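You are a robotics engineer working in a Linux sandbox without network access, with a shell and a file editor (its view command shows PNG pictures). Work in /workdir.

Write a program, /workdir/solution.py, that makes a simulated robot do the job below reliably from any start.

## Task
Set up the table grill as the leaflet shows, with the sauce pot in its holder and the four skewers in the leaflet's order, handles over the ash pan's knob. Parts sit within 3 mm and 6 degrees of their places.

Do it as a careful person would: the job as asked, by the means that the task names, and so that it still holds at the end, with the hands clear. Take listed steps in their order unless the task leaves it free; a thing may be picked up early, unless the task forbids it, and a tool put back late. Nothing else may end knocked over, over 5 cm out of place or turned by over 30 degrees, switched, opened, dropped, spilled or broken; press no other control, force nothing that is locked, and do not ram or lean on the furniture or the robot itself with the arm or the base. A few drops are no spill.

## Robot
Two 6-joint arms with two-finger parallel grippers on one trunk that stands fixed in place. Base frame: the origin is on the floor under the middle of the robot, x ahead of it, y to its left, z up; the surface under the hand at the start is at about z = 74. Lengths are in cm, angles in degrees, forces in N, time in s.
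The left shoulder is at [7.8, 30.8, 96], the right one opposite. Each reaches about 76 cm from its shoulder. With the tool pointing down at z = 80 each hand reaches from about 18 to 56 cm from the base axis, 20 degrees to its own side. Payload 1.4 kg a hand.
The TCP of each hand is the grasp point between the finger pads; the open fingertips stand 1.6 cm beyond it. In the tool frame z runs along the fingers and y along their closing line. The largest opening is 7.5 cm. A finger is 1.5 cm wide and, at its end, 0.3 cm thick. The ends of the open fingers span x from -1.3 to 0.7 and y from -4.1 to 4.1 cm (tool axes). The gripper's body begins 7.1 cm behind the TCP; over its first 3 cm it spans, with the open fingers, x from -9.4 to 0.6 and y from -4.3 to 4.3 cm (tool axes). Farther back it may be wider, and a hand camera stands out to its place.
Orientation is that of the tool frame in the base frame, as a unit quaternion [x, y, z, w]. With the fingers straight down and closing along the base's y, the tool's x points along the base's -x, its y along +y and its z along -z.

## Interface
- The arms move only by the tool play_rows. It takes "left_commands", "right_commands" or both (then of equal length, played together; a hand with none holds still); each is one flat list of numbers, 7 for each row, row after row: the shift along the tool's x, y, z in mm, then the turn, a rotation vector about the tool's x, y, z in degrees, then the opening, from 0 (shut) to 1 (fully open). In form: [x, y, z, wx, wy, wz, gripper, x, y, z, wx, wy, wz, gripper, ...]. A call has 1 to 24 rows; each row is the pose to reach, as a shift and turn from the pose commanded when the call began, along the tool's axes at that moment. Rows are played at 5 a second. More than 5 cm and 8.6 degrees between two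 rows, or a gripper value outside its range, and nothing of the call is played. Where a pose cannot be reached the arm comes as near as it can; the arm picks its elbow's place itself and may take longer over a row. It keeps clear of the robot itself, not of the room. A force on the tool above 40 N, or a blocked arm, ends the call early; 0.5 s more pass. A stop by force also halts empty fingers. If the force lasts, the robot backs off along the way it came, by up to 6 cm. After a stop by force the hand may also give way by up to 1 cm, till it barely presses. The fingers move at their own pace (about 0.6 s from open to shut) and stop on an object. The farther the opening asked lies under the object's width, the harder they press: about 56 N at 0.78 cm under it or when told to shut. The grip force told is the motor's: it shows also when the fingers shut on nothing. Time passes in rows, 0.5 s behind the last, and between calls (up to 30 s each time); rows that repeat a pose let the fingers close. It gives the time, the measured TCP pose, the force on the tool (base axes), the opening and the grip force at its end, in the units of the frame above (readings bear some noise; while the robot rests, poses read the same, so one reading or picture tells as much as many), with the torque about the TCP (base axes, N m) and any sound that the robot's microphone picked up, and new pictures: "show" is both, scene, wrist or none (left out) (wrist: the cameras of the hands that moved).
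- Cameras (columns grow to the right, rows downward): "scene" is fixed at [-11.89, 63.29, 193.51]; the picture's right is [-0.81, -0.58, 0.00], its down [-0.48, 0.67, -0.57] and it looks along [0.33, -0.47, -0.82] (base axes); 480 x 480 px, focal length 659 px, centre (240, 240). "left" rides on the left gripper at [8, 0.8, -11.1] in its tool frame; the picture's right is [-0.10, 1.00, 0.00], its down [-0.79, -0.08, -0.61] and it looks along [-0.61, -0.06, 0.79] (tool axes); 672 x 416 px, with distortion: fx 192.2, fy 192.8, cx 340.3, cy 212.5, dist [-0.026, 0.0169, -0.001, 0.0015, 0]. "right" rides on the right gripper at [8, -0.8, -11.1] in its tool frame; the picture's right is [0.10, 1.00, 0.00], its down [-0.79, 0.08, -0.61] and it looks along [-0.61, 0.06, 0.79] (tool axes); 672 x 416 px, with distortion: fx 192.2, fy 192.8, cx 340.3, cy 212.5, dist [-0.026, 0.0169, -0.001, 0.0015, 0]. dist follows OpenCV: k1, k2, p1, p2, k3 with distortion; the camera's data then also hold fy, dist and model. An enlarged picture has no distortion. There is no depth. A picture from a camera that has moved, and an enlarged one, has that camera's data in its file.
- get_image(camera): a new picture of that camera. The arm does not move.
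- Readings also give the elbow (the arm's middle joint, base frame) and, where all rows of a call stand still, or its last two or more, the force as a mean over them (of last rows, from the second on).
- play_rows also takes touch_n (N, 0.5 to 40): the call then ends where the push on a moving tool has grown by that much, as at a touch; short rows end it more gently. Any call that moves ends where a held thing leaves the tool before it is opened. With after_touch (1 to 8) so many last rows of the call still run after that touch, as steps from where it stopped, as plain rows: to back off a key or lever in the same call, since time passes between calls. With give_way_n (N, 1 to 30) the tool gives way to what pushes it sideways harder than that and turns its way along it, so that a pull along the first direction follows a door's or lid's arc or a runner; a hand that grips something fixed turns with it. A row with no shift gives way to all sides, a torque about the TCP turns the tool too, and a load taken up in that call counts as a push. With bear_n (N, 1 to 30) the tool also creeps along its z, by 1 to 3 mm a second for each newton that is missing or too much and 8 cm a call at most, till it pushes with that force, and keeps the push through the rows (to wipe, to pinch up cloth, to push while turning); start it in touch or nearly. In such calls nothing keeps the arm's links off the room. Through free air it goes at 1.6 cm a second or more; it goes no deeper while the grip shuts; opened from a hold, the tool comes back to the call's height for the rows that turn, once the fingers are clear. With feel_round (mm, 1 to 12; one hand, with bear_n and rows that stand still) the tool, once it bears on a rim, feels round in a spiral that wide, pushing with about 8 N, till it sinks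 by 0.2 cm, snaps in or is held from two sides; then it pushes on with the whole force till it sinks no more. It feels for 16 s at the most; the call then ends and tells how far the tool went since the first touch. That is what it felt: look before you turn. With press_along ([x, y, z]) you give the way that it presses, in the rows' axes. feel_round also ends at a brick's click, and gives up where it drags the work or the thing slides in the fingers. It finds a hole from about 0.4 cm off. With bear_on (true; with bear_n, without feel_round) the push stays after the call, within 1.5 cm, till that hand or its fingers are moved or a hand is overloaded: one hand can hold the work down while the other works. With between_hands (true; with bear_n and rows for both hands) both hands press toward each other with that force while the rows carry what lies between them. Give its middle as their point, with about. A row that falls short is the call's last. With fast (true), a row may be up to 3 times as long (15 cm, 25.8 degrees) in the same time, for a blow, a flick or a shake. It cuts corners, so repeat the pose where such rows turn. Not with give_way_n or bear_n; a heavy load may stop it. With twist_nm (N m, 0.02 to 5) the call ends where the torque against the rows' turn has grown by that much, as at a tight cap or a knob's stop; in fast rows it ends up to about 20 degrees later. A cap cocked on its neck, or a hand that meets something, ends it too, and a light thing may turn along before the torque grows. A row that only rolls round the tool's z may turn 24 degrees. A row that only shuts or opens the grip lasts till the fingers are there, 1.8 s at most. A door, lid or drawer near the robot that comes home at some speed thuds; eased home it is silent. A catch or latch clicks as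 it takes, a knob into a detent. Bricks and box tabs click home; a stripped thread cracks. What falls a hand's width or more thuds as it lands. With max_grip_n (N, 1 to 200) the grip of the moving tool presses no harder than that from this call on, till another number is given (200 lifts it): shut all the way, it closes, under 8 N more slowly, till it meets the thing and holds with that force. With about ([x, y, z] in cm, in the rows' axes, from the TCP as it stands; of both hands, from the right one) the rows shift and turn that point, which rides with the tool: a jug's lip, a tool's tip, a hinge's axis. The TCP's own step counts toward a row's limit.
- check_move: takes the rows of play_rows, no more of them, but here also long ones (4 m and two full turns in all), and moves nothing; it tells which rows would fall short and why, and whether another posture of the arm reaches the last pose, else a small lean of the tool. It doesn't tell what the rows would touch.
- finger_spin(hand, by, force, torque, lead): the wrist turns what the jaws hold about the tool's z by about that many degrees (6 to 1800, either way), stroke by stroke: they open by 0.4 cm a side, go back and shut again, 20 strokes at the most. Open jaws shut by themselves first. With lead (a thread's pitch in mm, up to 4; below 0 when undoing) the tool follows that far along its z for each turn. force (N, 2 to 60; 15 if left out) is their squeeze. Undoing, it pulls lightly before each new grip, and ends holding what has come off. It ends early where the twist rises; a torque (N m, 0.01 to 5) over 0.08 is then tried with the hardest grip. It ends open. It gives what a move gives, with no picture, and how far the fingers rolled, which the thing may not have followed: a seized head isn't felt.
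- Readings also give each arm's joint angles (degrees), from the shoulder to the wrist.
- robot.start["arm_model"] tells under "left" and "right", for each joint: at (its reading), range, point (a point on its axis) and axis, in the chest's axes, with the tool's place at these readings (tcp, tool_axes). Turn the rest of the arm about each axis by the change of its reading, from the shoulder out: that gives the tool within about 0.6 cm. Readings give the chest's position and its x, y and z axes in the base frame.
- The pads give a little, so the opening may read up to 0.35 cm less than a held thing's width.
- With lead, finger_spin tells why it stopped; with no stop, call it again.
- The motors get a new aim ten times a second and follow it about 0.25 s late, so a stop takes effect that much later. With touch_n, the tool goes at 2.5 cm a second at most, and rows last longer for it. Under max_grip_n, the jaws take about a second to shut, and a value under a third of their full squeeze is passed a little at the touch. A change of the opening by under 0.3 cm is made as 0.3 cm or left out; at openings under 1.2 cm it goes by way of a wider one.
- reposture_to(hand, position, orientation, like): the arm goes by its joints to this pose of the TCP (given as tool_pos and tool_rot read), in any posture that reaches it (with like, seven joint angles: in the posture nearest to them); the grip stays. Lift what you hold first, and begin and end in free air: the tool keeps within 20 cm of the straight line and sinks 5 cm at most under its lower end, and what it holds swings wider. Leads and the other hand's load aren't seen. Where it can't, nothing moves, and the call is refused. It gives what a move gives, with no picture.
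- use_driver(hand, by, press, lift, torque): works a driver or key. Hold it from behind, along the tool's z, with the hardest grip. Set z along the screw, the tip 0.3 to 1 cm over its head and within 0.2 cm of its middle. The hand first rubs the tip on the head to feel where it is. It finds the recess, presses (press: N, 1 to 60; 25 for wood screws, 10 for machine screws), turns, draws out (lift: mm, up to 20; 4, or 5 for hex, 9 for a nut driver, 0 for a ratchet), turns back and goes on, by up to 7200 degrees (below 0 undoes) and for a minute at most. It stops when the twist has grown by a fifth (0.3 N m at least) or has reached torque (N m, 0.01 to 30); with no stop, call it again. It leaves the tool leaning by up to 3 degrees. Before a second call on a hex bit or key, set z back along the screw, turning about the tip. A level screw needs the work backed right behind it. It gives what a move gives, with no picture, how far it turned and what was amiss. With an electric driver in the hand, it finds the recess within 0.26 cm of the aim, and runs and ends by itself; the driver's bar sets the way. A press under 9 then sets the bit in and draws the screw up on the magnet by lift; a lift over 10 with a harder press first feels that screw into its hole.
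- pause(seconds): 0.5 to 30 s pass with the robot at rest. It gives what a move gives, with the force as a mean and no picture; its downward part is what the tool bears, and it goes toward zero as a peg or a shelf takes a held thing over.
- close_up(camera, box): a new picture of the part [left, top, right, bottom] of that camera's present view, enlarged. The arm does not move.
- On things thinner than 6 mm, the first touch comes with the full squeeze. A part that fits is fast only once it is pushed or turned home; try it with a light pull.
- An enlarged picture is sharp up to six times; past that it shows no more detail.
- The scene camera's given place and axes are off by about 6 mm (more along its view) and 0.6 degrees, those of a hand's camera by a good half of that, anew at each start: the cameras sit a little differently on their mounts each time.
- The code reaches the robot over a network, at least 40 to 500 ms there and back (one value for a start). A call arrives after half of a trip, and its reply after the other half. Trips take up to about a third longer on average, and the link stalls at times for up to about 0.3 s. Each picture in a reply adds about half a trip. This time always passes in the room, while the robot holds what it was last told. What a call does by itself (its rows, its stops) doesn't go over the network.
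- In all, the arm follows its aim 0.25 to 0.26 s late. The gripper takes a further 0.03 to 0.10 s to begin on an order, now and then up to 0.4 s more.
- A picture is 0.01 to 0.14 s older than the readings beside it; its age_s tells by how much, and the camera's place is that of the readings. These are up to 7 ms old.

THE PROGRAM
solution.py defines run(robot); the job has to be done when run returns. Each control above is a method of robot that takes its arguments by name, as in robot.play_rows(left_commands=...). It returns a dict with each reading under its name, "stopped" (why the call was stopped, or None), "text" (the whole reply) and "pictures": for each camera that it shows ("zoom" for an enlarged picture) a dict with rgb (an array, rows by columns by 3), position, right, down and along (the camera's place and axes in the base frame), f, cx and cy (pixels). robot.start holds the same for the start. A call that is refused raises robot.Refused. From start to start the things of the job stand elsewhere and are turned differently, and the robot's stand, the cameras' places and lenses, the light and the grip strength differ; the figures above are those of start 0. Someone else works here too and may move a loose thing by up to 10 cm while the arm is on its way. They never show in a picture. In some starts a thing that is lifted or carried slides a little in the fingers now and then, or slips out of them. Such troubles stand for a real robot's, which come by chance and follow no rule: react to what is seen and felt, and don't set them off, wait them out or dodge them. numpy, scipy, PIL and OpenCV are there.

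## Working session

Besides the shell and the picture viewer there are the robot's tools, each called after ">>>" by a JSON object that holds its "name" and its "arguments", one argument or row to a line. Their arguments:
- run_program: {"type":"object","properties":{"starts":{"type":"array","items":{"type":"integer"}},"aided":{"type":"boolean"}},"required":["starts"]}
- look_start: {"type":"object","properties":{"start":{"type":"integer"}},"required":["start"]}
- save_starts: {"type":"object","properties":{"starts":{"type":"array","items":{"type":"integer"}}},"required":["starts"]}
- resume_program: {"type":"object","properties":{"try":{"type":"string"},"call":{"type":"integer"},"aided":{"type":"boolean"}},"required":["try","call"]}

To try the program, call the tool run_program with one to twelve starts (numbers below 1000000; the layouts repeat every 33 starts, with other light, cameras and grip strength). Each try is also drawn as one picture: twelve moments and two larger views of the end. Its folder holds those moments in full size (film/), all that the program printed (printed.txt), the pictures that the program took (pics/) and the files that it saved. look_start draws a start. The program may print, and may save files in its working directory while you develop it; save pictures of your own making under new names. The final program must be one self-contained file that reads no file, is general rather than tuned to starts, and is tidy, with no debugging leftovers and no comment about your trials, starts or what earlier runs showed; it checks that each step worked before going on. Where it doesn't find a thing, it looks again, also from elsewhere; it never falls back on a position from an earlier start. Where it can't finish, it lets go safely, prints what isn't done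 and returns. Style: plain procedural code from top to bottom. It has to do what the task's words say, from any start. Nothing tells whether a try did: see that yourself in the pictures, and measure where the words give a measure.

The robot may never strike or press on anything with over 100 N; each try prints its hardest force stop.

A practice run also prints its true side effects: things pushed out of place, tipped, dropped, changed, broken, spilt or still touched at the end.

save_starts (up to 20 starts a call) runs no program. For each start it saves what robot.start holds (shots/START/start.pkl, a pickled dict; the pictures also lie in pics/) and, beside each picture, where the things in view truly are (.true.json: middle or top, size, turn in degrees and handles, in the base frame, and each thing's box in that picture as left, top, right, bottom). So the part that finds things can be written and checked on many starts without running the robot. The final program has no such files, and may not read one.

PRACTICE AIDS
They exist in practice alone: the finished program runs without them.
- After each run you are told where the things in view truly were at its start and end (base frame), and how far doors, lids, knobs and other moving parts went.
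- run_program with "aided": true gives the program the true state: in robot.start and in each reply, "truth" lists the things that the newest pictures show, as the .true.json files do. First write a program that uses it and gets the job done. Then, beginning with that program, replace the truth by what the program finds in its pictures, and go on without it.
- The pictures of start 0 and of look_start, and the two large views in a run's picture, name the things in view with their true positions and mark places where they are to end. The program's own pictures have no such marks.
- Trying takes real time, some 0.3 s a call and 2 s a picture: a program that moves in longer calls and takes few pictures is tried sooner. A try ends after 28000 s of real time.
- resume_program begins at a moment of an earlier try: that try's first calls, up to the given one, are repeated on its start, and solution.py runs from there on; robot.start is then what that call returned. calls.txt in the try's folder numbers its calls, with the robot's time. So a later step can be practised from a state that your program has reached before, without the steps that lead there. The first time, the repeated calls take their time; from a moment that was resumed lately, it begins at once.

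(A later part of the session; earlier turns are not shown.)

```bash
cd /workdir && awk '{print length}' solution.py | sort -n | tail -3; sed -n 620,1060p solution.py
```

```text
140
140
140
def resting(T):
    return flat(T[0, 3], T[1, 3], yaw_of(T))


def lose(job, name):
    """Note that a thing is no longer where it was thought to be; it is to be sought round that place."""
    put(job, name, None, resting(where(job, name)))
    job.lost.update(with_load(job, name))
    job.unsure.add(name)


def blockers_of(job, view, leave=()):
    return [(view["cover"], view["tool"])] + [(SHAPES[n], where(job, n)) for n in job.place if n not in leave and n not in job.lost]


def slack_of(job, name, doubt=1.0):
    """How far a thing may lie from where it is thought to be: along, then about, its own axes or those of its hand."""
    if job.on[name] in SIDE and name == "grate":
        return np.array([0.1, 0.003, 0.1, 0.1, 0.7, 0.1])
    if job.on[name] in SIDE:
        return np.array([0.15, 0.03, 0.15, 0.3, 1.0, 0.3]) * max(doubt, 0.5)
    if name == "ash pan" and job.on[name]:
        return np.array([0.1, 0.4 if name in job.unsure else 0.05, 0.01, 0.02, 0.02, 0.5])
    if name in job.unsure and (job.on[name] or name in FOODS) or job.on[name] is None and job.place[name][2, 2] < 0.998:
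        return np.array([0.4, 0.4, 0.3, 2, 2, 2])
    if job.on[name] == "grill":
        return np.array([0.02, 0.02, 0.02, 0.1, 0.1, 0.1])
    doubt = 1.0 if name in job.unsure else doubt
    if name in FOODS:
        return np.array((0.3, 0.5, 0.05, 0.3, 0.2, 2) if job.on[name] else (0.5, 0.5, 0.2, 2, 2, 3)) * doubt
    if name in RAILS:
        return np.array([0.15, 0.15, 0.03, 0.3, 0.05, 0.7]) * doubt
    return np.array([0.5, 0.5, 0.02, 0.05, 0.05, 0.05 if name == "pot" else 2]) * doubt


def match(job, views, names, spreads, start=None, slack=None):
    """Fit the views' tools and the named things to the pictures; start and slack give other first guesses and ties."""
    poses = {name: where(job, name) for name in job.place}
    poses.update({k: view["tool"] for k, view in enumerate(views)})
    hands = {view["hand"]: k for k, view in enumerate(views)}
    poses.update({name: poses[hands[hand]] @ job.place[name] for name, hand in job.on.items() if hand in hands})
    ties = [(None, k, view["guess"], view["slack"]) for k, view in enumerate(views)]
    for name, carrier in job.on.items():
        sigma = (slack or {}).get(name, slack_of(job, name))
        if carrier in hands:
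            ties.append((name, hands[carrier], inv(job.place[name]), sigma))
        else:
            ties.append((None, name, poses[name], sigma) if carrier in SIDE else (carrier, name, job.place[name], sigma))
    solid = [n for n in job.place if n not in job.lost]
    sightings = [(picture, k, name, SHAPES[name], [(view["cover"], k)] + [(SHAPES[n], n) for n in solid if n != name])
                 for k, view in enumerate(views) for picture in view["pictures"] for name in names if name != view.get("ignore")]
    return fit({**poses, **(start or {})}, ties, sightings, spreads)


def adopt(job, views, poses, names):
    hands = {view["hand"]: k for k, view in enumerate(views)}
    for k, view in enumerate(views):
        view["tool"] = poses[k]
    for name in names:
        carrier = hands.get(job.on[name], job.on[name])
        if carrier not in SIDE:
            job.place[name] = poses[name] if carrier is None else inv(poses[carrier]) @ poses[name]


def specks_of(name, count, halo=0):
    """Points spread through the coloured parts of a thing, others on the wood around it, and their colours' numbers."""
    rng, shape = np.random.default_rng(0), SHAPES[name]
    handles = [("handle", rod(x, 3.3, 0.79, -14.5, -7.53, 1)) for x in SLOTS * 6] if name == "skewer rest" and halo else []
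    parts = [(list(COLOURS).index(colour), solid.reshape(-1, 3)) for colour, solid in shape["parts"] + handles if colour in COLOURS]
    parts = parts or [(list(COLOURS).index("brown"), solid.reshape(-1, 3)) for _, solid in shape["parts"]]
    areas = np.array([np.prod(np.sort(np.ptp(corners, axis=0))[1:]) for _, corners in parts])
    chosen = [parts[k] for k in np.searchsorted(np.cumsum(areas), (np.arange(count) + 0.5) / count * areas.sum())]
    points = [rng.dirichlet(np.full(len(corners), 1.5 / len(corners))) @ corners for _, corners in chosen]
    for angle in np.arange(halo) * 2 * np.pi / max(halo, 1):
        way = np.array([np.cos(angle), np.sin(angle), 0])
        points.append(shape["middle"] * [1, 1, 0] + way / np.abs(way / (np.ptp(shape["corners"], axis=0) / 2 + 3)).max())
    return np.array(points), np.array([colour for colour, _ in chosen] + [len(COLOURS) - 1] * halo)


def colour_share(job, views, name, T):
    """How much of the thing's visible surface has the right colour, for the worst of its main colours."""
    if name in RAILS:
        return 0.5
    points, colours = specks_of(name, 150)
    points, total, count = carry(T, points), np.zeros(len(COLOURS)), np.full(len(COLOURS), 2.0)
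    for view in views:
        camera = view["tool"] @ view["pictures"][0]["mount"]
        clear = ~hidden(camera[:3, 3], points, blockers_of(job, view, [name]))
        seen = carry(inv(camera), points)
        for picture in view["pictures"]:
            shown = clear & in_frame(picture, seen)
            scores = colour_scores(picture, colour_maps(picture, job.wood[view["hand"]]), seen[shown], colours[shown])
            total += np.bincount(colours[shown], scores, len(COLOURS))
            count += np.bincount(colours[shown], None, len(COLOURS))
    return (total / count)[np.bincount(colours, None, len(COLOURS)) > 36].min()


def in_camera(camera, poses, points, directions=False):
    V = (inv(camera) @ poses).astype(np.float32)
    return points.astype(np.float32) @ V[:, :3, :3].transpose(0, 2, 1) + (0 if directions else V[:, None, :3, 3])


def flats(xs, ys, yaws, z=TABLE):
    """All poses with these places and turns."""
    x, y, yaw = (a.ravel() for a in np.meshgrid(xs, ys, np.radians(yaws), indexing="ij"))
    T = np.tile(shift(0, 0, z), (len(x), 1, 1))
    T[:, 0, 0], T[:, 0, 1], T[:, 1, 0], T[:, 1, 1], T[:, 0, 3], T[:, 1, 3] = np.cos(yaw), -np.sin(yaw), np.sin(yaw), np.cos(yaw), x, y
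    return T


def best_apart(poses, scores, count, distance, angle):
    """The numbers of the best poses, leaving out those that are close to a better one."""
    chosen, scores = [], scores.copy()
    for _ in range(min(count, len(poses))):
        chosen.append(scores.argmax())
        T = poses[chosen[-1]]
        alike = np.einsum("nij,ij->n", poses[:, :3, :3], T[:3, :3]) > 1 + 2 * np.cos(np.radians(angle))
        scores[alike & (np.linalg.norm(poses[:, :3, 3] - T[:3, 3], axis=1) < distance)] = -np.inf
    return chosen


def colour_votes(job, views, name, poses, count, halo=0):
    """For each pose of a thing, how well the pictures' colours agree where nothing known is in the way."""
    points, colours = specks_of(name, count, halo)
    votes = np.zeros(len(poses))
    for view in views:
        for picture in view["pictures"]:
            camera = view["tool"] @ picture["mount"]
            maps = colour_maps(picture, job.wood[view["hand"]])
            if ("open", name) not in picture:
                u, v = np.meshgrid(np.linspace(0, picture["size"][0], 84), np.linspace(0, picture["size"][1], 52))
                rays = np.c_[(np.c_[u.ravel(), v.ravel()] - picture["centre"]) / picture["f"], np.ones(u.size)] @ camera[:3, :3].T
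                far = (camera[2, 3] - TABLE - 5) / np.maximum(-rays[:, 2], 0.2)
                shut = hidden(camera[:3, 3], camera[:3, 3] + rays * far[:, None], blockers_of(job, view, with_load(job, name)))
                picture["open", name] = np.pad(cv2.resize(1 - shut.reshape(u.shape).astype(np.float32), np.array(maps.shape[:0:-1]) - 2), 1)
            maps = (maps - 0.2) * picture["open", name]
            for i in range(0, len(poses), 20000):
                votes[i:i + 20000] += colour_scores(picture, maps, in_camera(camera, poses[i:i + 20000], points), colours).mean(1)
    return votes


def edge_votes(job, views, name, poses, level):
    """For poses of a thing that lie close together, how well its edges meet those of the pictures."""
    shape, votes = SHAPES[name], np.zeros(len(poses))
    for view in views:
        camera = view["tool"] @ view["pictures"][0]["mount"]
        blockers = blockers_of(job, view, [name])
        shown = [edges_in_view(picture, camera, shape, poses[len(poses) // 2], blockers) for picture in view["pictures"]]
        stride = 1 + sum(map(len, shown)) // 150
        for picture, index in zip(view["pictures"], shown):
            index = index[::stride]
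            seen, runs = in_camera(camera, poses, shape["points"][index]), in_camera(camera, poses, shape["runs"][index], True)
            votes += (edge_scores(picture, level, seen, runs) - 0.08) @ shape["lengths"][index] * stride / shape["outline"]
    return votes


def nudged(T, reach, turn, count=7):
    """Poses round T that are shifted along the table and turned about the upright."""
    steps = np.linspace(-1, 1, count)
    return shift(*T[:3, 3]) @ flats(steps * reach, steps * reach, steps * turn, 0) @ pose(T[:3, :3])


def candidates(job, views, name, seeds, depths=(0,)):
    """The likeliest poses of a thing near the seeds; depths are shifts along the line of sight to try as well."""
    others = relief(standing(job, [name, *job.lost]))
    seeds = seeds[np.mean(under(others, in_camera(np.eye(4), seeds, specks_of(name, 16)[0])) > TABLE + 0.1, 1) < 0.15]
    votes = colour_votes(job, views, name, seeds, 16, 8)
    seeds = seeds[np.argsort(-votes)[:4000]]
    eye = (views[0]["tool"] @ views[0]["pictures"][0]["mount"])[:3, 3]
    found = []
    for seed in seeds[best_apart(seeds, colour_votes(job, views, name, seeds, 100, 40), 12, 3.0, 25)]:
        tried = []
        for depth in depths:
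            T = shift(*unit(seed[:3, 3] - eye) * depth) @ seed
            for reach, turn, level in ((2.4, 12, 2), (0.8, 4, 1)):
                poses = nudged(T, reach, turn)
                votes = 2 * edge_votes(job, views, name, poses, level) + colour_votes(job, views, name, poses, 60)
                T = poses[votes.argmax()]
            tried.append((votes.max(), T, pose(T[:3, :3], [*T[:2, 3], seed[2, 3]])))
        found.append(max(tried, key=lambda trial: trial[0]))
    votes, poses, resting = map(np.array, zip(*found))
    return [(poses[k], resting[k]) for k in best_apart(poses, votes, 3, 1.0, 8)]


def propped_candidates(job, views, name, near):
    """The likeliest poses near a place for a fallen thing that leans on what stands there."""
    leans = [spin(0, a) for a in (-32, -16, 0, 16, 32)] if name in FOODS else [spin(axis, a) for axis in (0, 1) for a in (-24, -9, 9, 24)]
    seeds = np.concatenate([table_seeds(job, name, near) @ lean for lean in leans])
    points = in_camera(np.eye(4), seeds, SKIN[name][::2])
    ground = under(relief(standing(job, [name, *job.lost])), points)
    lift = (ground - points[..., 2]).max(1, keepdims=True)
    seeds[:, 2, 3] += lift[:, 0]
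    seeds = seeds[np.any((ground > TABLE + 0.1) & (points[..., 2] + lift < ground + 1.5), 1)]
    seeds = seeds[np.argsort(-colour_votes(job, views, name, seeds, 16))[:4000]]
    rng, middle, found = np.random.default_rng(0), shift(*SHAPES[name]["middle"]), []
    for T in seeds[best_apart(seeds, colour_votes(job, views, name, seeds, 100), 8, 2.5, 18)]:
        for size, level in ((1.0, 2), (0.7, 2), (0.5, 2), (0.35, 1), (0.2, 1)):
            steps = rng.normal(0, size, (301, 6)) * [1, 1, 1, 7, 7 * (name not in FOODS), 7] * (np.arange(301) != 150)[:, None]
            poses = T @ middle @ np.array([from_six(step) for step in steps]) @ inv(middle)
            votes = 2 * edge_votes(job, views, name, poses, level) + colour_votes(job, views, name, poses, 60)
            T = poses[votes.argmax()]
        found.append((votes.max(), T))
    return [(T, T) for _, T in sorted(found, key=lambda trial: -trial[0])[:3]]


def locate(job, views, name, guesses, carrier=None):
    """The guesses that the pictures bear out, each with its mark and the fitted poses.

    Each guess is a pose that the pictures suggest and the nearest pose in which the thing could rest.
    """
    trials, known = [], (dict(job.on), dict(job.place))
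    for T, resting in guesses:
        put(job, name, carrier, resting if carrier is None else inv(where(job, carrier)) @ resting)
        start = {n: T @ inv(resting) @ where(job, n) for n in with_load(job, name)}
        poses, shares = match(job, views, [name], (0.8, 0.8, 0.6, 0.5, 0.4, 0.3, 0.2, 0.2), start)
        share, length = shares.get(name, (0, 0))
        colour = colour_share(job, [{**view, "tool": poses[k]} for k, view in enumerate(views)], name, poses[name])
        mark = share + 0.5 * colour + 0.15 * np.log(share * length / SHAPES[name]["outline"] / 10 + 1e-6)
        legible = name == "leaflet" and best_reading(views, poses[name])[0] < 3
        if legible or share > 0.5 + 0.04 * (name in RAILS) and colour > 0.25 and length > (400 if name in ("leaflet", *RAILS) else 100):
            trials.append(SimpleNamespace(mark=mark + legible, share=share, poses=poses, base=carrier))
    job.on, job.place = known
    return trials


def steadied(views, doubt=1.0):
    return [{**view, "guess": view["tool"], "slack": np.repeat([0.2, 0.5], 3) * doubt, "ignore": None} for view in views]


def table_seeds(job, name, near=None):
    """Poses in which a thing may stand or lie on the table, anywhere or near a known place; the leaflet stands behind the rest."""
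    xs, ys = np.arange(20, 90, 1.5), np.arange(-84, 50, 1.5)
    if near is not None:
        xs, ys = xs[np.abs(xs - near[0, 3]) < 16], ys[np.abs(ys - near[1, 3]) < 16]
    if name == "leaflet":
        others = [where(job, other)[1, 3] for other in job.place]
        return flats(np.arange(54, 100, 2.0), np.arange(min(others) - 16, max(others) + 1, 2.0), np.arange(-135, -44, 9))
    yaws = [0] if name == "pot" else np.arange(0, 180 if name in ("grate", "rail stand") else 360, 15)
    return flats(xs, ys, yaws, TABLE + (1.4 if name in FOODS else 0))


def anchor(job, views):
    """Correct the hands' first views by the grill; it tells how each camera stands to the table and to the other one."""
    found = []
    for view in views:
        guesses = candidates(job, [view], "grill", table_seeds(job, "grill"), (-6, -3, 0, 3, 6))
        guesses += [(T @ spin(2, 180), resting @ spin(2, 180)) for T, resting in guesses[:1]]
        marked = [(trial.mark, trial.poses) for trial in locate(job, [view], "grill", guesses)]
        found.append((max(marked + [(0, None)], key=lambda pair: pair[0]), view))
    (_, best), _ = max(found, key=lambda pair: pair[0][0])
    good = []
    for (mark, poses), view in found:
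        if mark > 0.8:
            same = min((best["grill"] @ spin(2, a) for a in (0, 180)), key=lambda T: gap(T, poses["grill"])[1])
            if np.all(np.array(gap(same, poses["grill"])) < (12, 15)):
                put(job, "grill", None, best["grill"])
                view["tool"] = same @ inv(poses["grill"]) @ poses[0]
                good.append(view)
    return good


def plainly_seen(share, length):
    """Whether enough of a thing's edges are matched to trust its fitted pose; a mere glimpse may fit in the wrong place."""
    return share > 0.5 and length > 600


def improve(job, views, spreads=(0.5, 0.4, 0.3, 0.2)):
    poses, shares = match(job, views, [name for name in job.place if name not in job.lost], spreads)
    adopt(job, views, poses, [name for name in shares if plainly_seen(*shares[name])])


def seats_on(job, name, base):
    """The free poses in which the grill, the rail stand or the skewer rest can bear a part."""
    tipped = ((0, 0), (1.8, 0), (3.6, 0), (4.6, 14), (6.2, 12.5), (7.8, 10))
    seats = {("ash pan", "grill"): [shift(0, -6.5, 1.4) @ spin(0, tilt) @ shift(0, -out, 0) for out, tilt in tipped],
             ("grate", "grill"): [shift(0, 0, 4.58) @ spin(2, a) for a in (0, 180)],
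             ("pot", "grill"): [shift(16, 0, 5.0) @ spin(2, a) for a in range(0, 360, 30)],
             ("rail", "grill"): [shift(0, y, 7.0) @ spin(2, a) for y in (-5, 5) for a in (0, 180)],
             ("rail", "rail stand"): [shift(0, y, 0.4) @ spin(2, a) for y in (-2.2, 2.2) for a in (0, 180)],
             ("skewer", "grill"): [shift(x, 0, 11.8) for x in SLOTS],
             ("skewer", "skewer rest"): [spin(2, a) @ shift(x, 0, 3.3) for x in SLOTS for a in (0, 180)]}
    kind, alike = ("rail", RAILS) if name in RAILS else ("skewer", FOODS) if name in FOODS else (name, ())
    taken = [job.place[n][:3, 3] for n in alike if n != name and job.on.get(n) == base]
    return [T for T in seats.get((kind, base), []) if all(np.linalg.norm(T[:3, 3] - p) > 2 for p in taken)]


def enter(job, views, name, near=None, least=0.0):
    """Search the views for a thing and enter it among the known things: in the seats that it may have, on the table and,
    once it has been handled, leaning on others. A rack or the grill looks much alike from both sides and is taken to face as it did."""
    trials, steady = [], steadied(views)
    for base in RACKS + ("grill",) * (name in job.handled):
        if base in job.place and seats_on(job, name, base):
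            seats = where(job, base) @ np.array(seats_on(job, name, base))
            if name in RAILS:
                seats = seats[::2]
            else:
                seats = seats[np.argsort(-colour_votes(job, views, name, seats, 100))[:6 if name == "ash pan" else 2]]
            trials += locate(job, steady, name, zip(seats, seats), base)
    fallen = name in job.handled and near is not None and name in ("ash pan", "grate", *FOODS)
    if name not in RAILS and (not trials or fallen and max(trial.share for trial in trials) < 0.7):
        known = [(near, near)] * (name in RACKS and near is not None)
        trials += locate(job, steady, name, known + candidates(job, views, name, table_seeds(job, name, near)))
    if fallen and not any(trial.share > 0.7 for trial in trials):
        trials += locate(job, steady, name, propped_candidates(job, views, name, near))
    trials = [trial for trial in trials if trial.share > least]
    if trials:
        best = max(trials, key=lambda trial: trial.mark)
        T = best.poses[name] if best.base is None else inv(best.poses[best.base]) @ best.poses[name]
        turned = name in (*RACKS, "grill") and name in job.place and gap(T, job.place[name])[1] > 90
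        put(job, name, best.base, T @ spin(2, 180 * turned))
        job.lost.discard(name)
        improve(job, views)
    return bool(trials)


def learn_wood(job, view):
    """The table's colour as this hand's camera shows it."""
    points, found = flats(np.arange(34, 64, 1.0), np.arange(-60, 20, 1.0), [0])[:, :3, 3], []
    for picture in view["pictures"]:
        seen = carry(inv(view["tool"] @ picture["mount"]), points)
        pixels = project(picture, seen[in_frame(picture, seen)])
        found += list(tints(sample(picture["tones"][0], pixels[None]))[0]) if len(pixels) else []
    found = np.array(found)
    middle = np.median(found, 0)
    for width in (2.0, 1.5, 1.0, 1.0):
        middle = np.median(found[np.all(np.abs(found - middle) < width * np.array([0.3, 0.05, 0.05]), 1)], 0)
    job.wood[view["hand"]] = middle


# ---------------------------------------------------------------- the relief of the table, and grasps

CELL, CORNER, CELLS = 0.4, np.array([0.0, -104.0]), (280, 470)
PLATFORM = box(0, 16, -48, 48, TABLE, 85)


def relief(placed, margin=0.0):
    """The height of these (name, pose) pairs over each cell of the table, widened by a margin."""
    heights = np.full(CELLS, TABLE, np.float32)
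    solids = [carry(T, solid.reshape(-1, 3)) for name, T in placed for solid in SHAPES[name]["bulk"]] + [PLATFORM.reshape(-1, 3)]
    for corners in sorted(solids, key=lambda corners: corners[:, 2].max()):
        outline = cv2.convexHull(np.rint((corners[:, :2] - CORNER)[:, ::-1] / CELL * 16).astype(np.int32))
        cv2.fillConvexPoly(heights, outline, float(corners[:, 2].max()), shift=4)
    size = 2 * int(round(margin / CELL)) + 1
    return cv2.dilate(heights, cv2.getStructuringElement(cv2.MORPH_ELLIPSE, (size, size)))


def under(grid, points):
    cells = np.clip((points[..., :2] - CORNER.astype(np.float32)) / CELL + 0.5, 0, np.array(CELLS, np.float32) - 1).astype(int)
    return grid[cells[..., 0], cells[..., 1]]


def spread_out(poses, points):
    """The points as each of many poses carries them."""
    return in_camera(np.eye(4), poses, points)


def standing(job, leave=()):
    """The (name, pose) pairs of all things that no hand holds."""
    gone = [n for name in job.on if name in leave or job.on[name] in SIDE for n in with_load(job, name)]
    return [(name, where(job, name)) for name in job.place if name not in gone]


def wire(solids, step):
    """Points along the edges of solids."""
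    points = []
    for low, high in solids:
        for a, b in [*zip(low, high), *zip(low, np.roll(low, 1, 0)), *zip(high, np.roll(high, 1, 0))]:
            points += list(np.linspace(a, b, int(np.linalg.norm(b - a) / step) + 2))
    points = np.array(points)
    return points[np.unique(np.rint(points / (0.6 * step)), axis=0, return_index=True)[1]]


BODY = wire(hand_solids(7.5)[-2:-1] + CAMERA_SOLIDS + [rod(-4.4, 0, 3.2, -14, -9.3, sides=8)], 2.0)
SKIN = {name: wire(shape["bulk"], 2.0) for name, shape in SHAPES.items()}


def finger_points(opening):
    """Points on the fingers, whose backs count as running straight from tip to root."""
    solids, points = np.array(finger_solids(opening)), []
    for inner, _, back, front in np.vstack([solids[[0, 6], 0], solids[:, 1]]):
        back[0] = np.interp(back[2], (-6.9, 1.55), (-10, -0.65))
        points += [inner, *np.linspace(front, back, int((front[0] - back[0]) / 1.3) + 2)]
    return np.array(points)


def pinch(point, heading, tilt):
    """A tool whose fingers close across the heading and lean toward it by tilt."""
    return shift(*point) @ spin(2, heading) @ spin(1, -tilt) @ DOWN


def grasps_for(name):
    """Each grasp is the tool's pose on the thing, the thing's width there, the openings before and after it, and a cost."""
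    tilts = (-12, 0, 12, 24, 35, 44)
    if name == "ash pan":
        grasps = [(pinch((0, -1.5, 2.5), h, t), 3.6, 5.4, abs(t) / 25) for h in (0, 180) for t in tilts[:-1]]
        grasps += [(pinch((0, -1.9, 1.9), -90, t), 2.58, 4.4, 4 + t / 25) for t in (0, 12, 24)]
    elif name == "grate":
        grasps = [(pinch((0, 0, 2.4), h, t), 0.72, 2.8, abs(t) / 25) for h in (0, 180) for t in tilts]
        grasps += [(pinch((0, 0, 2.4), h, t), 3.8, 5.6, 0.4 + abs(t) / 15) for h in (-90, 90) for t in tilts]
    elif name in RAILS:
        grasps = [(pinch((x, 0, 5.0), h, t), 0.3, 2.2, abs(x) / 4 + abs(t) / 30) for x in (-4.8, 0, 4.8) for h in (0, 180) for t in tilts]
    elif name == "pot":
        grasps = [(pinch((0, 0, 3.4), h, t), 4.9, 6.8, t / 30) for h in range(0, 360, 30) for t in (0, 15, 30, 42)]
    elif name == "grill":
        spots = [((x, y, 7.9), h, abs(x) / 12) for x in (-6, 0, 6) for y in (-6.31, 6.31) for h in (0, 180)]
        spots += [((x, 0, 7.9), h, 1.0) for x in (-10.81, 10.81) for h in (-90, 90)]
        grasps = [(pinch(p, h, t), 0.37, 2.8, cost + t / 30) for p, h, cost in spots for t in (0, 18, 36)]
    else:
        grasps = [(shift(0, y, 0) @ spin(1, lean) @ pinch((0, 0, 0.5), h, t), 1.58, 3.1,
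                   (-9.4 - y) / 4 + abs(t) / 35 + abs(lean) / 25 + (h < 0) / 3)
                  for y in (-9.4, -12.4) for h in (-90, 90) for t in tilts for lean in (-20, 0, 20)]
    grasps = [grasp for grasp in grasps if depth_outside(SHAPES[name], carry(grasp[0], BODY)).min() > 1.2]
    slack = 1.2 if name == "ash pan" else 3.6 if name in RAILS else 2.6
    return [{"number": k, "pose": T, "width": width, "opening": opening, "release": min(width + slack, 7.5), "cost": cost}
            for k, (T, width, opening, cost) in enumerate(grasps)]


GRASPS = {name: grasps_for(name) for name in ("grill", "ash pan", "grate", "pot", *RAILS, *FOODS)}


EXTREMES = np.array([(x, y * s, z) for x, y, z in ((0.6, 4.1, 1.6), (-1.3, 4.1, 1.6), (1, 5.4, -4.5), (-5.4, 5.4, -4.5),
                                                   (-10, 6.4, -6.9), (10.3, 2, -11), (10.3, 2, -13.5)) for s in (-1, 1)])


def reach_cost(job, hand, tools, rise=7.0, spare=0.0):
    """The cost of holding the tool in each of these poses and a little above it; infinite out of reach or at the robot's body."""
    room = np.minimum(joint_room(joints_to(job, hand, tools)), joint_room(joints_to(job, hand, shift(0, 0, rise) @ tools)) + 2) - spare
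    x, y, z = np.moveaxis(spread_out(tools, EXTREMES), 2, 0)
    body = np.minimum(np.maximum(x - 16.6, z - 85.6), np.hypot(x - 6, np.abs(y) - 30) - 7.5).min(1)
    return np.where((room > 5) & (body > 1.3), (np.maximum(15 - room, 0) / 7) ** 2 + np.maximum(3 - body, 0), np.inf)


def crowding(grids, tools, opening):
    """The cost of what stands close to the open hand in these poses; infinite where the hand would touch it."""
    fingers, body = spread_out(tools, finger_points(opening)), spread_out(tools, BODY)
    tight, wide = ((under(grids[k], fingers) > fingers[..., 2] + 0.15).any(1) | (under(grids[k + 1], body) > body[..., 2] - 0.6 - k).any(1)
                   for k in (0, 1))
    return np.where(tight, np.inf, 2.0 * wide)


def surroundings(placed):
```

```bash
cd /workdir && sed -n 1060,1500p solution.py
```

```text
def surroundings(placed):
    return [relief(placed, margin) for margin in (0.0, 0.8, 1.6)]


def grasp_costs(job, name, poses, grids=None, opening="opening"):
    """The cost of each hand's each grasp on a thing in each of these poses, among what the grids hold."""
    costs = np.zeros((2, len(GRASPS[name]), len(poses)))
    for k, grasp in enumerate(GRASPS[name]):
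        held = job.on[name] in SIDE and job.grasp[job.on[name]]["number"] == k
        tools = poses @ (inv(job.place[name]) if held else grasp["pose"])
        costs[:, k] = [reach_cost(job, hand, tools, spare=3 * (opening == "release" and not held)) + grasp["cost"] / 2 for hand in SIDE]
        some = np.isfinite(costs[:, k]).any(0)
        if grids is not None and some.any():
            costs[:, k, some] += crowding(grids, tools[some], grasp[opening])
    return costs


# ---------------------------------------------------------------- where the parts belong, and how they get there

PAN_STOP, PAN_START = 3.7, 13.4


def seats_for(job, name):
    """The poses on the grill in which a part is in its place."""
    if name in FOODS:
        return [shift(SLOTS[job.order.index(name)], 0, 11.8)]
    return seats_on(job, name, "grill")[:1 if name == "ash pan" else None]


def nearest_seat(job, name):
    """The seat that a part on the grill is closest to."""
    T = job.place[name]
    seats = [seat @ spin(2, yaw_of(inv(seat) @ T)) for seat in seats_for(job, name)] if name == "pot" else seats_for(job, name)
    return min(seats, key=lambda seat: np.dot(gap(seat, T), (1, 0.05)))


def seat_costs(job, name, grills, seat, grids=None):
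    """The cost of each hand's each grasp for bringing a part to a seat, for each of these poses of the grill."""
    if name != "ash pan":
        return grasp_costs(job, name, grills @ seat, grids, "release")
    return np.maximum(*(grasp_costs(job, name, grills @ shift(0, -out, 0.3) @ seat, grids, "release") for out in (PAN_STOP, PAN_START)))


def lifting_costs(job, name, leave=()):
    """The cost of each hand's each grasp on a thing as it stands; of a held thing, only the present grasp is to be had."""
    hand = job.on[name]
    if hand not in SIDE:
        return grasp_costs(job, name, where(job, name)[None], surroundings(standing(job, [name, *leave])))[..., 0] + job.setbacks[name]
    costs = np.full(job.setbacks[name].shape, np.inf)
    costs[list(SIDE).index(hand), job.grasp[hand]["number"]] = 0
    return costs


def seating_costs(job, name, grill):
    """The costs for each hand, grasp and seat, with the grill in this pose."""
    load = with_load(job, "grill")
    grids = surroundings([(n, grill @ inv(where(job, "grill")) @ T if n in load else T) for n, T in standing(job, [name])])
    costs = [seat_costs(job, name, grill[None], seat, grids) for seat in seats_for(job, name)]
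    return np.concatenate(costs, 2) + job.setbacks[name][..., None]


def cheapest(costs):
    """The least cost, and the hand, the grasp's number and any further index that go with it."""
    side, *rest = np.unravel_index(costs.argmin(), costs.shape)
    return costs.min(), list(SIDE)[side], *rest


def filled(x0, x1, y0, y1, step=2.0):
    return flats(np.linspace(x0, x1, int((x1 - x0) / step) + 2), np.linspace(y0, y1, int((y1 - y0) / step) + 2), [0], 0)[:, :3, 3]


def footprint(name):
    low, high = SHAPES[name]["corners"].min(0), SHAPES[name]["corners"].max(0)
    if name == "ash pan":
        return np.vstack([filled(-8, 8, -0.3, 12), filled(-1.3, 1.3, -3.1, 0)])
    return SKIN[name] if name == "pot" else filled(low[0], high[0], low[1], high[1])


def distances(taken):
    """For each cell the distance to the nearest cell that is taken."""
    return np.minimum(cv2.distanceTransform((~taken).astype(np.uint8), cv2.DIST_L2, 5) * CELL, 50)


def parking(job, name, seating, way=None):
    """The best way to set a thing down elsewhere on the table, clear of the grill's way, so that it can go to its seat from there."""
    x0, x1, y0, y1 = job.table
    here, others = where(job, name), standing(job, [name])
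    spots = flats(np.arange(x0, min(x1, 66), 1.5), np.arange(y0, y1, 1.5), yaw_of(here) + np.arange(0, 360, 20),
                  TABLE + (1.4 if name in FOODS else 0))
    spots = spots[np.linalg.norm(spots[:, :2, 3] - here[:2, 3], axis=1) < 45]
    taken = relief(others) > TABLE + 0.1
    points = spread_out(spots, footprint(name))
    room = under(distances(taken if way is None else taken | swept(way)), points).min(1)
    overhang = np.maximum([x0, y0] - points[..., :2], points[..., :2] - [x1, y1]).max((1, 2)).clip(0)
    brink = np.maximum(x0 + 6 - points[..., 0].min(1), 0) * (name == "pot" or name in FOODS)
    extra = np.maximum(3.5 - room, 0) / 2 + overhang / 2 + brink / 3 + np.linalg.norm(spots[:, :2, 3] - here[:2, 3], axis=1) / 25
    index = np.flatnonzero((overhang <= (3 if name in ("ash pan", "grate") else 0)) & (room > 1.2))
    index = index[np.argsort(extra[index])[:1500]]
    if not len(index):
        return np.inf, None, None, None
    later = there = grasp_costs(job, name, spots[index], surroundings(others))
    if way is not None:
        later = grasp_costs(job, name, spots[index], surroundings(standing(job, [name, "grill"]) + built_up(name, way[-1])))
    onward = (later + seating.min(2)[..., None]).min((0, 1))
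    cost, hand, grasp, spot = cheapest(lifting_costs(job, name)[..., None] + there + onward + extra[index])
    return cost, hand, GRASPS[name][grasp], spots[index[spot]]


# ---------------------------------------------------------------- where the grill has to stand, and its way there

PARTS = ("ash pan", "grate", *RAILS, "pot", *FOODS)
GRILL_LOW = np.vstack([filled(-11, 11, -6.5, 6.5), [(x, y, 0) for x in (-12.6, 12.6) for y in (-5.6, 5.6)]])
GRILL_HIGH = np.vstack([rod(16, 0, 2.8, 0, 0, sides=10)[0], [(13, 0, 0), (16, 0, 0)]])
LANE = np.vstack([filled(-8.5, 8.5, -21, -6.5), filled(-4, 4, -25, -21)])
SECOND_GRASP = 5.0


def built_up(name, grill):
    """The grill in this pose with the tall parts that it bears when the named one is due, as (name, pose) pairs."""
    tall = [(RAILS[0], shift(0, -5, 7)), (RAILS[1], shift(0, 5, 7)), ("pot", shift(16, 0, 5))]
    return [("grill", grill)] + [(part, grill @ T) for part, T in tall if PARTS.index(part) < PARTS.index(name) and name not in RAILS]


def working_costs(job, grills):
    """How hard each part is to bring in for each of these poses of the grill: from where it is, and once it is set down anew."""
    work, middle, live = {}, flat(85, 0, 0), np.ones(len(grills), bool)
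    for name in PARTS:
        if job.on[name] == "grill" or not live.any():
            continue
        grids, costs = surroundings(built_up(name, middle)), []
        free = lifting_costs(job, name, ["grill"])
        lifting = np.repeat(free[..., None], live.sum(), 2)
        if job.on[name] not in SIDE:
            beside = middle @ np.linalg.inv(grills[live]) @ where(job, name)
            near = np.linalg.norm(beside[:, :2, 3] - middle[:2, 3], axis=1) < 36
            for k in np.flatnonzero(np.isfinite(free).any(0) & near.any()):
                lifting[:, k, near] += crowding(grids, beside[near] @ GRASPS[name][k]["pose"], GRASPS[name][k]["opening"])
        again = np.inf if name in RAILS else SECOND_GRASP + 3 * (name in FOODS) + (lifting.min((0, 1)) if np.isfinite(free).any() else 0)
        for seat in seats_for(job, name)[:1 if name == "pot" else None]:
            held = middle @ (shift(0, -PAN_STOP, 0.3) if name == "ash pan" else np.eye(4)) @ seat
            tight = np.array([crowding(grids, (held @ grasp["pose"])[None], grasp["release"]) for grasp in GRASPS[name]])
            seating = seat_costs(job, name, grills[live], seat) + tight
            anew = 1.5 * seating.min((0, 1))
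            pairs = (lifting.min(1) + seating.min(1)).min(0) if name == "pot" else (lifting + seating).min((0, 1))
            costs.append((np.minimum(pairs, anew + again), anew))
        work[name] = np.full((2, len(grills)), np.inf)
        work[name][:, live] = np.reshape(costs, (-1, 2, 2, live.sum())).min(1).mean(0) if name in RAILS else np.min(costs, 0)
        live &= np.isfinite(work[name][int(job.on[name] is None)])
    return work


def grill_ways(job, loose):
    """Some cheap ways for the grill for each choice of loose things to clear away, as (cost, those things, its poses)."""
    here, (x0, x1, _, _) = where(job, "grill"), job.table
    axes = [here[k, 3] + 2.0 * np.arange(min((low - here[k, 3]) // 2, 0), max((high - here[k, 3]) // 2, 0) + 1)
            for k, low, high in ((0, 34, 60), (1, -36, 14))] + [yaw_of(here) + np.arange(0, 360, 10.0)]
    grills = flats(*axes)
    number = np.arange(len(grills)).reshape([len(axis) for axis in axes])
    start = number[np.abs(axes[0] - here[0, 3]).argmin(), np.abs(axes[1] - here[1, 3]).argmin(), 0]
    low, high, lane = (spread_out(grills, points) for points in (GRILL_LOW, GRILL_HIGH, LANE))
    rooms, lanes = {}, {}
    for name in ["fixed"] + loose:
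        heights = relief(standing(job, loose + ["grill"]) if name == "fixed" else [(name, where(job, name))])
        clear = distances(heights > TABLE + 0.1)
        room = np.minimum(under(clear, low).min(1), under(distances(heights > TABLE + 3.5), high).min(1))
        if name == "fixed":
            room = np.minimum(room, np.minimum(low[..., 0].min(1) - x0 + 2.5, x1 + 6 - low[..., 0].max(1)))
        rooms[name] = np.where(room >= min(1.6, max(room[start] - 0.3, 0.1)), room, 0)
        lanes[name] = (under(clear, lane).min(1) > 1.2) | (name == "ash pan") | (job.on["ash pan"] == "grill")
    ends = np.zeros(number.shape, bool)
    ends[np.unravel_index(start, number.shape)[0] % 2::2, np.unravel_index(start, number.shape)[1] % 2::2, ::2] = True
    ends = ends.ravel() & (rooms["fixed"] > 0) & lanes["fixed"]
    costs = working_costs(job, grills[ends])
    steps = []
    for i, j, k in itertools.product((-1, 0, 1), repeat=3):
        a = number[max(-i, 0):len(axes[0]) - max(i, 0), max(-j, 0):len(axes[1]) - max(j, 0)]
        b = np.roll(number, (-i, -j, -k), (0, 1, 2))[max(-i, 0):len(axes[0]) - max(i, 0), max(-j, 0):len(axes[1]) - max(j, 0)]
        steps.append(np.c_[a.ravel(), b.ravel(), np.full(a.size, 0.2 * np.sqrt(i * i + j * j + k * k) + 1e-6)])
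    steps = np.vstack(steps)
    a, b = steps[:, 0].astype(int), steps[:, 1].astype(int)
    ways = []
    for cleared in (c for count in range(len(loose) + 1) for c in itertools.combinations(loose, count)):
        kept = [name for name in rooms if name not in cleared]
        room, work = np.min([rooms[name] for name in kept], 0), np.full(len(grills), np.inf)
        work[ends] = sum(cost[int(name in cleared)] for name, cost in costs.items())
        tight, free = np.maximum(4 - room, 0), room[b] > 0
        graph = csr_matrix((steps[free, 2] * (1 + tight[b[free]]), (a[free], b[free])), (len(grills),) * 2)
        length, before = dijkstra(graph, indices=start, return_predecessors=True)
        cost = np.where(np.all([lanes[name] for name in kept], 0), work + length + (length > 0) * (5 + 4 * job.chores + tight), np.inf)
        cost += sum((3 if name == "pot" else 6) + 6 * job.chores for name in cleared)
        for end in set(best_apart(grills, -cost, 6, 5, 25)) & set(np.flatnonzero(np.isfinite(cost))):
            way = [end]
            while way[-1] != start:
                way.append(before[way[-1]])
            ways.append((cost[end], cleared, grills[way[::-1]]))
    return sorted(ways, key=lambda way: way[0])


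def swept(way):
    """The cells that the grill passes over on its way, with the lane that the ash pan needs at its end."""
    taken = np.zeros(CELLS, np.uint8)
    for points in [*spread_out(way, GRILL_LOW), *spread_out(way, GRILL_HIGH), carry(way[-1], LANE)]:
        cv2.fillConvexPoly(taken, cv2.convexHull(np.rint((points[:, :2] - CORNER)[:, ::-1] / CELL).astype(np.int32)), 1)
    return distances(taken > 0) < 1.2


def route(job, name):
    """The cheapest way for a part to its seat, as its cost, the hand, the grasp, and the seat or else a spot to grasp it anew."""
    seating = seating_costs(job, name, where(job, "grill"))
    cost, hand, k, seat = cheapest(lifting_costs(job, name)[..., None] + seating)
    if cost > SECOND_GRASP and name not in RAILS:
        detour, other, grasp, spot = parking(job, name, seating)
        if detour + SECOND_GRASP < cost:
            return detour + SECOND_GRASP, other, grasp, None, spot
    return cost, hand, GRASPS[name][k], seats_for(job, name)[seat], None


def grill_plan(job):
    """The grill's way and the moves that clear it, each as (name, hand, grasp, spot); None if there is none."""
    loose = [name for name in PARTS if job.on[name] is None and name not in job.lost and np.isfinite(lifting_costs(job, name).min())]
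    least, best, known = np.inf, None, job.place
    for total, cleared, way in grill_ways(job, loose)[:30]:
        job.place, moves = dict(known), []
        for name in sorted(cleared, key=lambda name: SHAPES[name]["radius"]):
            if total < least:
                grids = surroundings(built_up(name, way[-1]))
                seating = np.concatenate([seat_costs(job, name, way[-1:], seat, grids) for seat in seats_for(job, name)], 2)
                cost, hand, grasp, job.place[name] = parking(job, name, np.minimum(seating, 3 * SECOND_GRASP), way)
                moves.append((name, hand, grasp, job.place[name]))
                total += cost / 2
        job.place["grill"] = way[-1]
        if total < least and job.on["ash pan"] != "grill":
            total += min(route(job, "ash pan")[0], 60) / 2
        if total < least:
            least, best = total, (way, moves)
    job.place = known
    return best


def plan_aside(job):
    """A plan that only draws the grill a little away from the loose things that it keeps the hands from; None if there is none."""
    hemmed = [name for name in PARTS if job.on[name] is None
              and lifting_costs(job, name, ["grill"]).min() < np.inf == lifting_costs(job, name).min()]
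    here, clear = where(job, "grill"), distances(relief(standing(job, ["grill"])) > TABLE + 0.1)
    for end in sorted(nudged(here, 7.5, 24), key=lambda T: np.dot(gap(here, T), (1, 0.25))) if hemmed else ():
        way = np.array([here, *between(here, end, 2, 10)])
        room = under(clear, spread_out(way, np.vstack([GRILL_LOW, GRILL_HIGH]))).min(1)
        if room[-1] > 1.5 and room.min() >= min(room[0] - 0.3, 1.5) and len(way) > 2:
            grids = [surroundings(standing(job, [name, "grill"]) + built_up(name, end)) for name in hemmed]
            if all(grasp_costs(job, name, where(job, name)[None], grid).min() < 2 for name, grid in zip(hemmed, grids)):
                return way, []
    return None


# ---------------------------------------------------------------- moving the arms
#
# job.aim[hand] is the pose last commanded. The joints stick within a band round their command; rocking the command across
# that band, by FRICTION degrees either way, makes them follow its middle.

FRICTION = np.array([0.45, 1.2, -1.0, -0.85, 0.62, 0.6])
EMPTY = 0.08


def held_by(job, hand):
    return next((name for name in job.on if job.on[name] == hand), None)


def play(job, hand, aims, **options):
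    """Command these poses, one row each; a call that is stopped, or that loses the load, raises RuntimeError."""
    while aims:
        aims = between(job.aim[hand], aims[0], 4.5, 8) + aims[1:]
        batch, aims = aims[:24], aims[24:]
        rows = [np.r_[to_six(inv(job.aim[hand]) @ T) * [10, 10, 10, 1, 1, 1], job.opening[hand] / 7.5] for T in batch]
        job.reply = job.robot.play_rows(**{hand + "_commands": np.ravel(rows).tolist()}, **options)
        stopped, load = job.reply["stopped"], held_by(job, hand)
        job.aim[hand] = read_pose(job.reply, hand) if stopped or "out of reach" in job.reply["text"] else batch[-1]
        if load and ("left the tool" in (stopped or "") or job.reply[hand + "_opening"] < EMPTY):
            lose(job, load)
            raise RuntimeError(f"the {load} has slipped out of the fingers")
        if stopped:
            raise RuntimeError(f"the {hand} arm was stopped: {stopped}")


def aim_for(job, hand, T):
    """The command that brings the tool truly to this pose, or near it within the joints' limits."""
    return tool_at(hand, np.clip(joints_to(job, hand, T), LOW + 2, HIGH - 2))


def between(A, B, pace, turn):
    distance, angle = gap(A, B)
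    count = int(max(distance / pace, angle / turn)) + 1
    return [blend(A, B, (k + 1) / count) for k in range(count)]


def rocked(hand, aims, sizes):
    signs = np.where(np.arange(len(aims)) % 4 < 2, 1.0, -1.0)
    band = FRICTION * [1, max(np.hypot(aims[-1][0, 3] - 6, aims[-1][1, 3] - 30 * SIDE[hand]) / 44, 1), 1, 1, 1, 1]
    return [tool_at(hand, joints_for(hand, T) + sign * size * band) for T, sign, size in zip(aims, signs, sizes)] + aims[-1:]


def settle(job, hand):
    """Bring a hand in free air to rest in the middle of its joints' bands."""
    play(job, hand, rocked(hand, [job.aim[hand]] * 14, np.linspace(1.7, 0.9, 14)))
    job.aim[hand] = read_pose(job.reply, hand)


def glide_to_aim(job, hand, aim, pace=0.3):
    path = between(job.aim[hand], aim, pace, 3 * pace)
    play(job, hand, rocked(hand, path + [aim] * 12, np.r_[np.full(len(path), 1.25), np.linspace(1.5, 0.9, 12)]))


def glide(job, hand, T, pace=0.3):
    """Move the tool slowly and exactly along a straight line to a true pose."""
    glide_to_aim(job, hand, aim_for(job, hand, T), pace)


def miss(job, hand, T):
    """How far the ends of the load, or the fingertips, are from where this pose of the tool has them: sideways and in height."""
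    load, points = held_by(job, hand), np.array([(1.0, 1, 0), (1, -1, 0), (-1, 1, 0), (-1, -1, 0)]) * 3
    if load:
        points = carry(job.place[load], SHAPES[load]["middle"] + points * np.ptp(SHAPES[load]["corners"], axis=0) / 7)
    off = carry(tool_pose(job, hand), points) - carry(T, points)
    return np.array([np.linalg.norm(off[:, :2], axis=1).max(), np.abs(off[:, 2]).max()])


def reach(job, hand, T, within, tries=4):
    """Glide to a true pose and take up what the joints lag behind, unless something holds the hand back."""
    for turn in range(tries):
        glide(job, hand, T, 0.5 if gap(tool_pose(job, hand), T)[0] > 3 else 0.3)
        x, y, z = read_pose(job.reply, hand)[:3, 3] - job.aim[hand][:3, 3]
        held_back = np.linalg.norm([x, y, max(z, -0.2 * z)]) > 0.9 and headroom(job, hand, tool_pose(job, hand)[None], 0.4)[0] < 0.4
        if np.all(miss(job, hand, T) < within) or held_back:
            break
        job.aim[hand] = blend(job.aim[hand], read_pose(job.reply, hand), 0.7 if turn == 0 else 0.5)


def ease(job, hand, T):
    """Move a few millimetres to a true pose, rocking hardly more than the joints' bands take up."""
    for _ in range(4):
        aim = aim_for(job, hand, T) @ inv(read_pose(job.reply, hand)) @ job.aim[hand]
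        aims = [blend(job.aim[hand], aim, min(k / 5, 1)) for k in range(1, 11)]
        play(job, hand, rocked(hand, aims, np.linspace(1.1, 0.9, 10)))
        if np.all(miss(job, hand, T) < (0.1, 0.15)):
            break


def set_fingers(job, hand, opening, force=60):
    job.opening[hand] = opening
    play(job, hand, [job.aim[hand]] * 3, max_grip_n=force)
    return job.reply[hand + "_opening"]


def hand_points(job, hand):
    load = held_by(job, hand)
    return np.vstack([BODY, finger_points(7.5)] + ([carry(job.place[load], SKIN[load])] if load else []))


def headroom(job, hand, tools, margin):
    """For each pose of the tool, how high the hand and its load are over what stands within a margin of them."""
    points = spread_out(tools, hand_points(job, hand))
    return (points[..., 2] - under(relief(standing(job), margin), points)).min(1)


def aim_over(job, hand, T):
    """A command for a pose on the way; where the arm is too short for it, it swings up so that nothing hangs any lower."""
    q, points = np.clip(joints_to(job, hand, T), LOW + 2, HIGH - 2), hand_points(job, hand)
    for _ in range(3):
        q[1] -= max(np.max(carry(T, points)[:, 2] - carry(corrected(hand, job.error[hand], q), points)[:, 2]), 0)
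    return tool_at(hand, q)


def travel(job, hand, T):
    """Take the hand and what it holds to a true pose, over everything that stands in the way."""
    a, b = joints_to(job, hand, tool_pose(job, hand)), joints_to(job, hand, T)
    path = np.array([corrected(hand, job.error[hand], q) for q in np.linspace(a, b, int(np.abs(b - a).max() / 2.5) + 2)])
    lifts = np.maximum((6.0 if held_by(job, hand) in FOODS else 4.5) - headroom(job, hand, path, 2.4), 0)
    lifts = np.minimum(np.maximum.accumulate(lifts), np.maximum.accumulate(lifts[::-1])[::-1])
    steps = np.abs(np.arange(len(path))[:, None] - np.arange(len(path)))
    lifts = np.maximum((lifts - np.maximum(steps - 3, 0)).max(1), 0)
    aims = [job.aim[hand]]
    for k, P in enumerate([shift(0, 0, lift) @ P for lift, P in zip(lifts, path)] + [T]):
        aims += between(aims[-1], aim_over(job, hand, P), 2.0 if k in (0, len(path)) else 3.0, 6.0)
        aims += aims[-1:] * 2 * (k in (0, len(path) - 1))
    job.travelled.add(hand)
    play(job, hand, aims[1:])


WORKSPACE = wire([box(-12, 18, -14, 7, 2, 15)], 7)
OPEN_HAND = hull(hand_solids(7.5, 0.5))


def overlooks(job, hand, T):
    """Whether the empty hand in this pose is out of the way and its camera has the whole grill in plain view."""
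    if "grill" not in job.place or held_by(job, hand) or T[1, 3] * SIDE[hand] < 41 or T[2, 3] < 97:
        return False
    camera, points = T @ job.mount[hand], carry(where(job, "grill"), WORKSPACE)
    return np.mean(in_frame(job.lens[hand], carry(inv(camera), points), 25) & ~hidden(camera[:3, 3], points, [(OPEN_HAND, T)])) > 0.9


def stand_by(job, hand):
    """Take a hand out of the other's way, if it can be to where it overlooks the grill."""
    if overlooks(job, hand, tool_pose(job, hand)):
        return
    side, best = SIDE[hand], aimed(hand, (22, 50 * SIDE[hand], 100))
    tools = np.array([shift(x, 46 * side, z) @ spin(2, -side * heading) @ spin(0, -side * lean) @ spin(1, -tilt) @ DOWN
                      for x in (24, 30, 36) for z in (102, 107) for heading in (-20, 0, 20, 40)
                      for lean in (0, 15) for tilt in (10, 25, 40)])
    costs = reach_cost(job, hand, tools, 0) - (tools @ job.mount[hand])[:, 2, 3] / 5
    costs[headroom(job, hand, tools, 4) <= 5] = np.inf
    for k in np.argsort(costs)[:np.isfinite(costs).sum()]:
        if overlooks(job, hand, tools[k] @ spin(1, -3)) and overlooks(job, hand, tools[k] @ spin(1, 3)):
            best = tools[k]
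            break
    if np.any(np.array(gap(tool_pose(job, hand), best)) > (5, 10)):
        travel(job, hand, best)


def go(job, hand, T):
    stand_by(job, OTHER[hand])
    travel(job, hand, T)
    settle(job, hand)


# ---------------------------------------------------------------- looking

TILES = ([0, 0, 336, 208], [336, 0, 672, 208])
VIEW_SLACK = np.array([0.6, 0.6, 0.6, 1.5, 1.5, 1.5])
CLOSE_FIT = 0.72
REPEATS = {"grate": (1.805, 0, 0), "pepper": (0, 2.06, 0)}


def zoom(job, hand, window):
    return job.robot.close_up(camera=hand, box=[int(side) for side in window])["pictures"]["zoom"]


def cover_of(job, hand, tool):
    """What the two hands and the robot's platform hide from this hand's camera, in its tool's frame."""
    other = inv(tool) @ tool_pose(job, OTHER[hand])
    return hull(hand_solids(job.reply[hand + "_opening"], 0.25) + [carry(inv(tool), PLATFORM)]
                + [carry(other, solid) for solid in hand_solids(job.reply[OTHER[hand] + "_opening"], 0.25) + CAMERA_SOLIDS])
```

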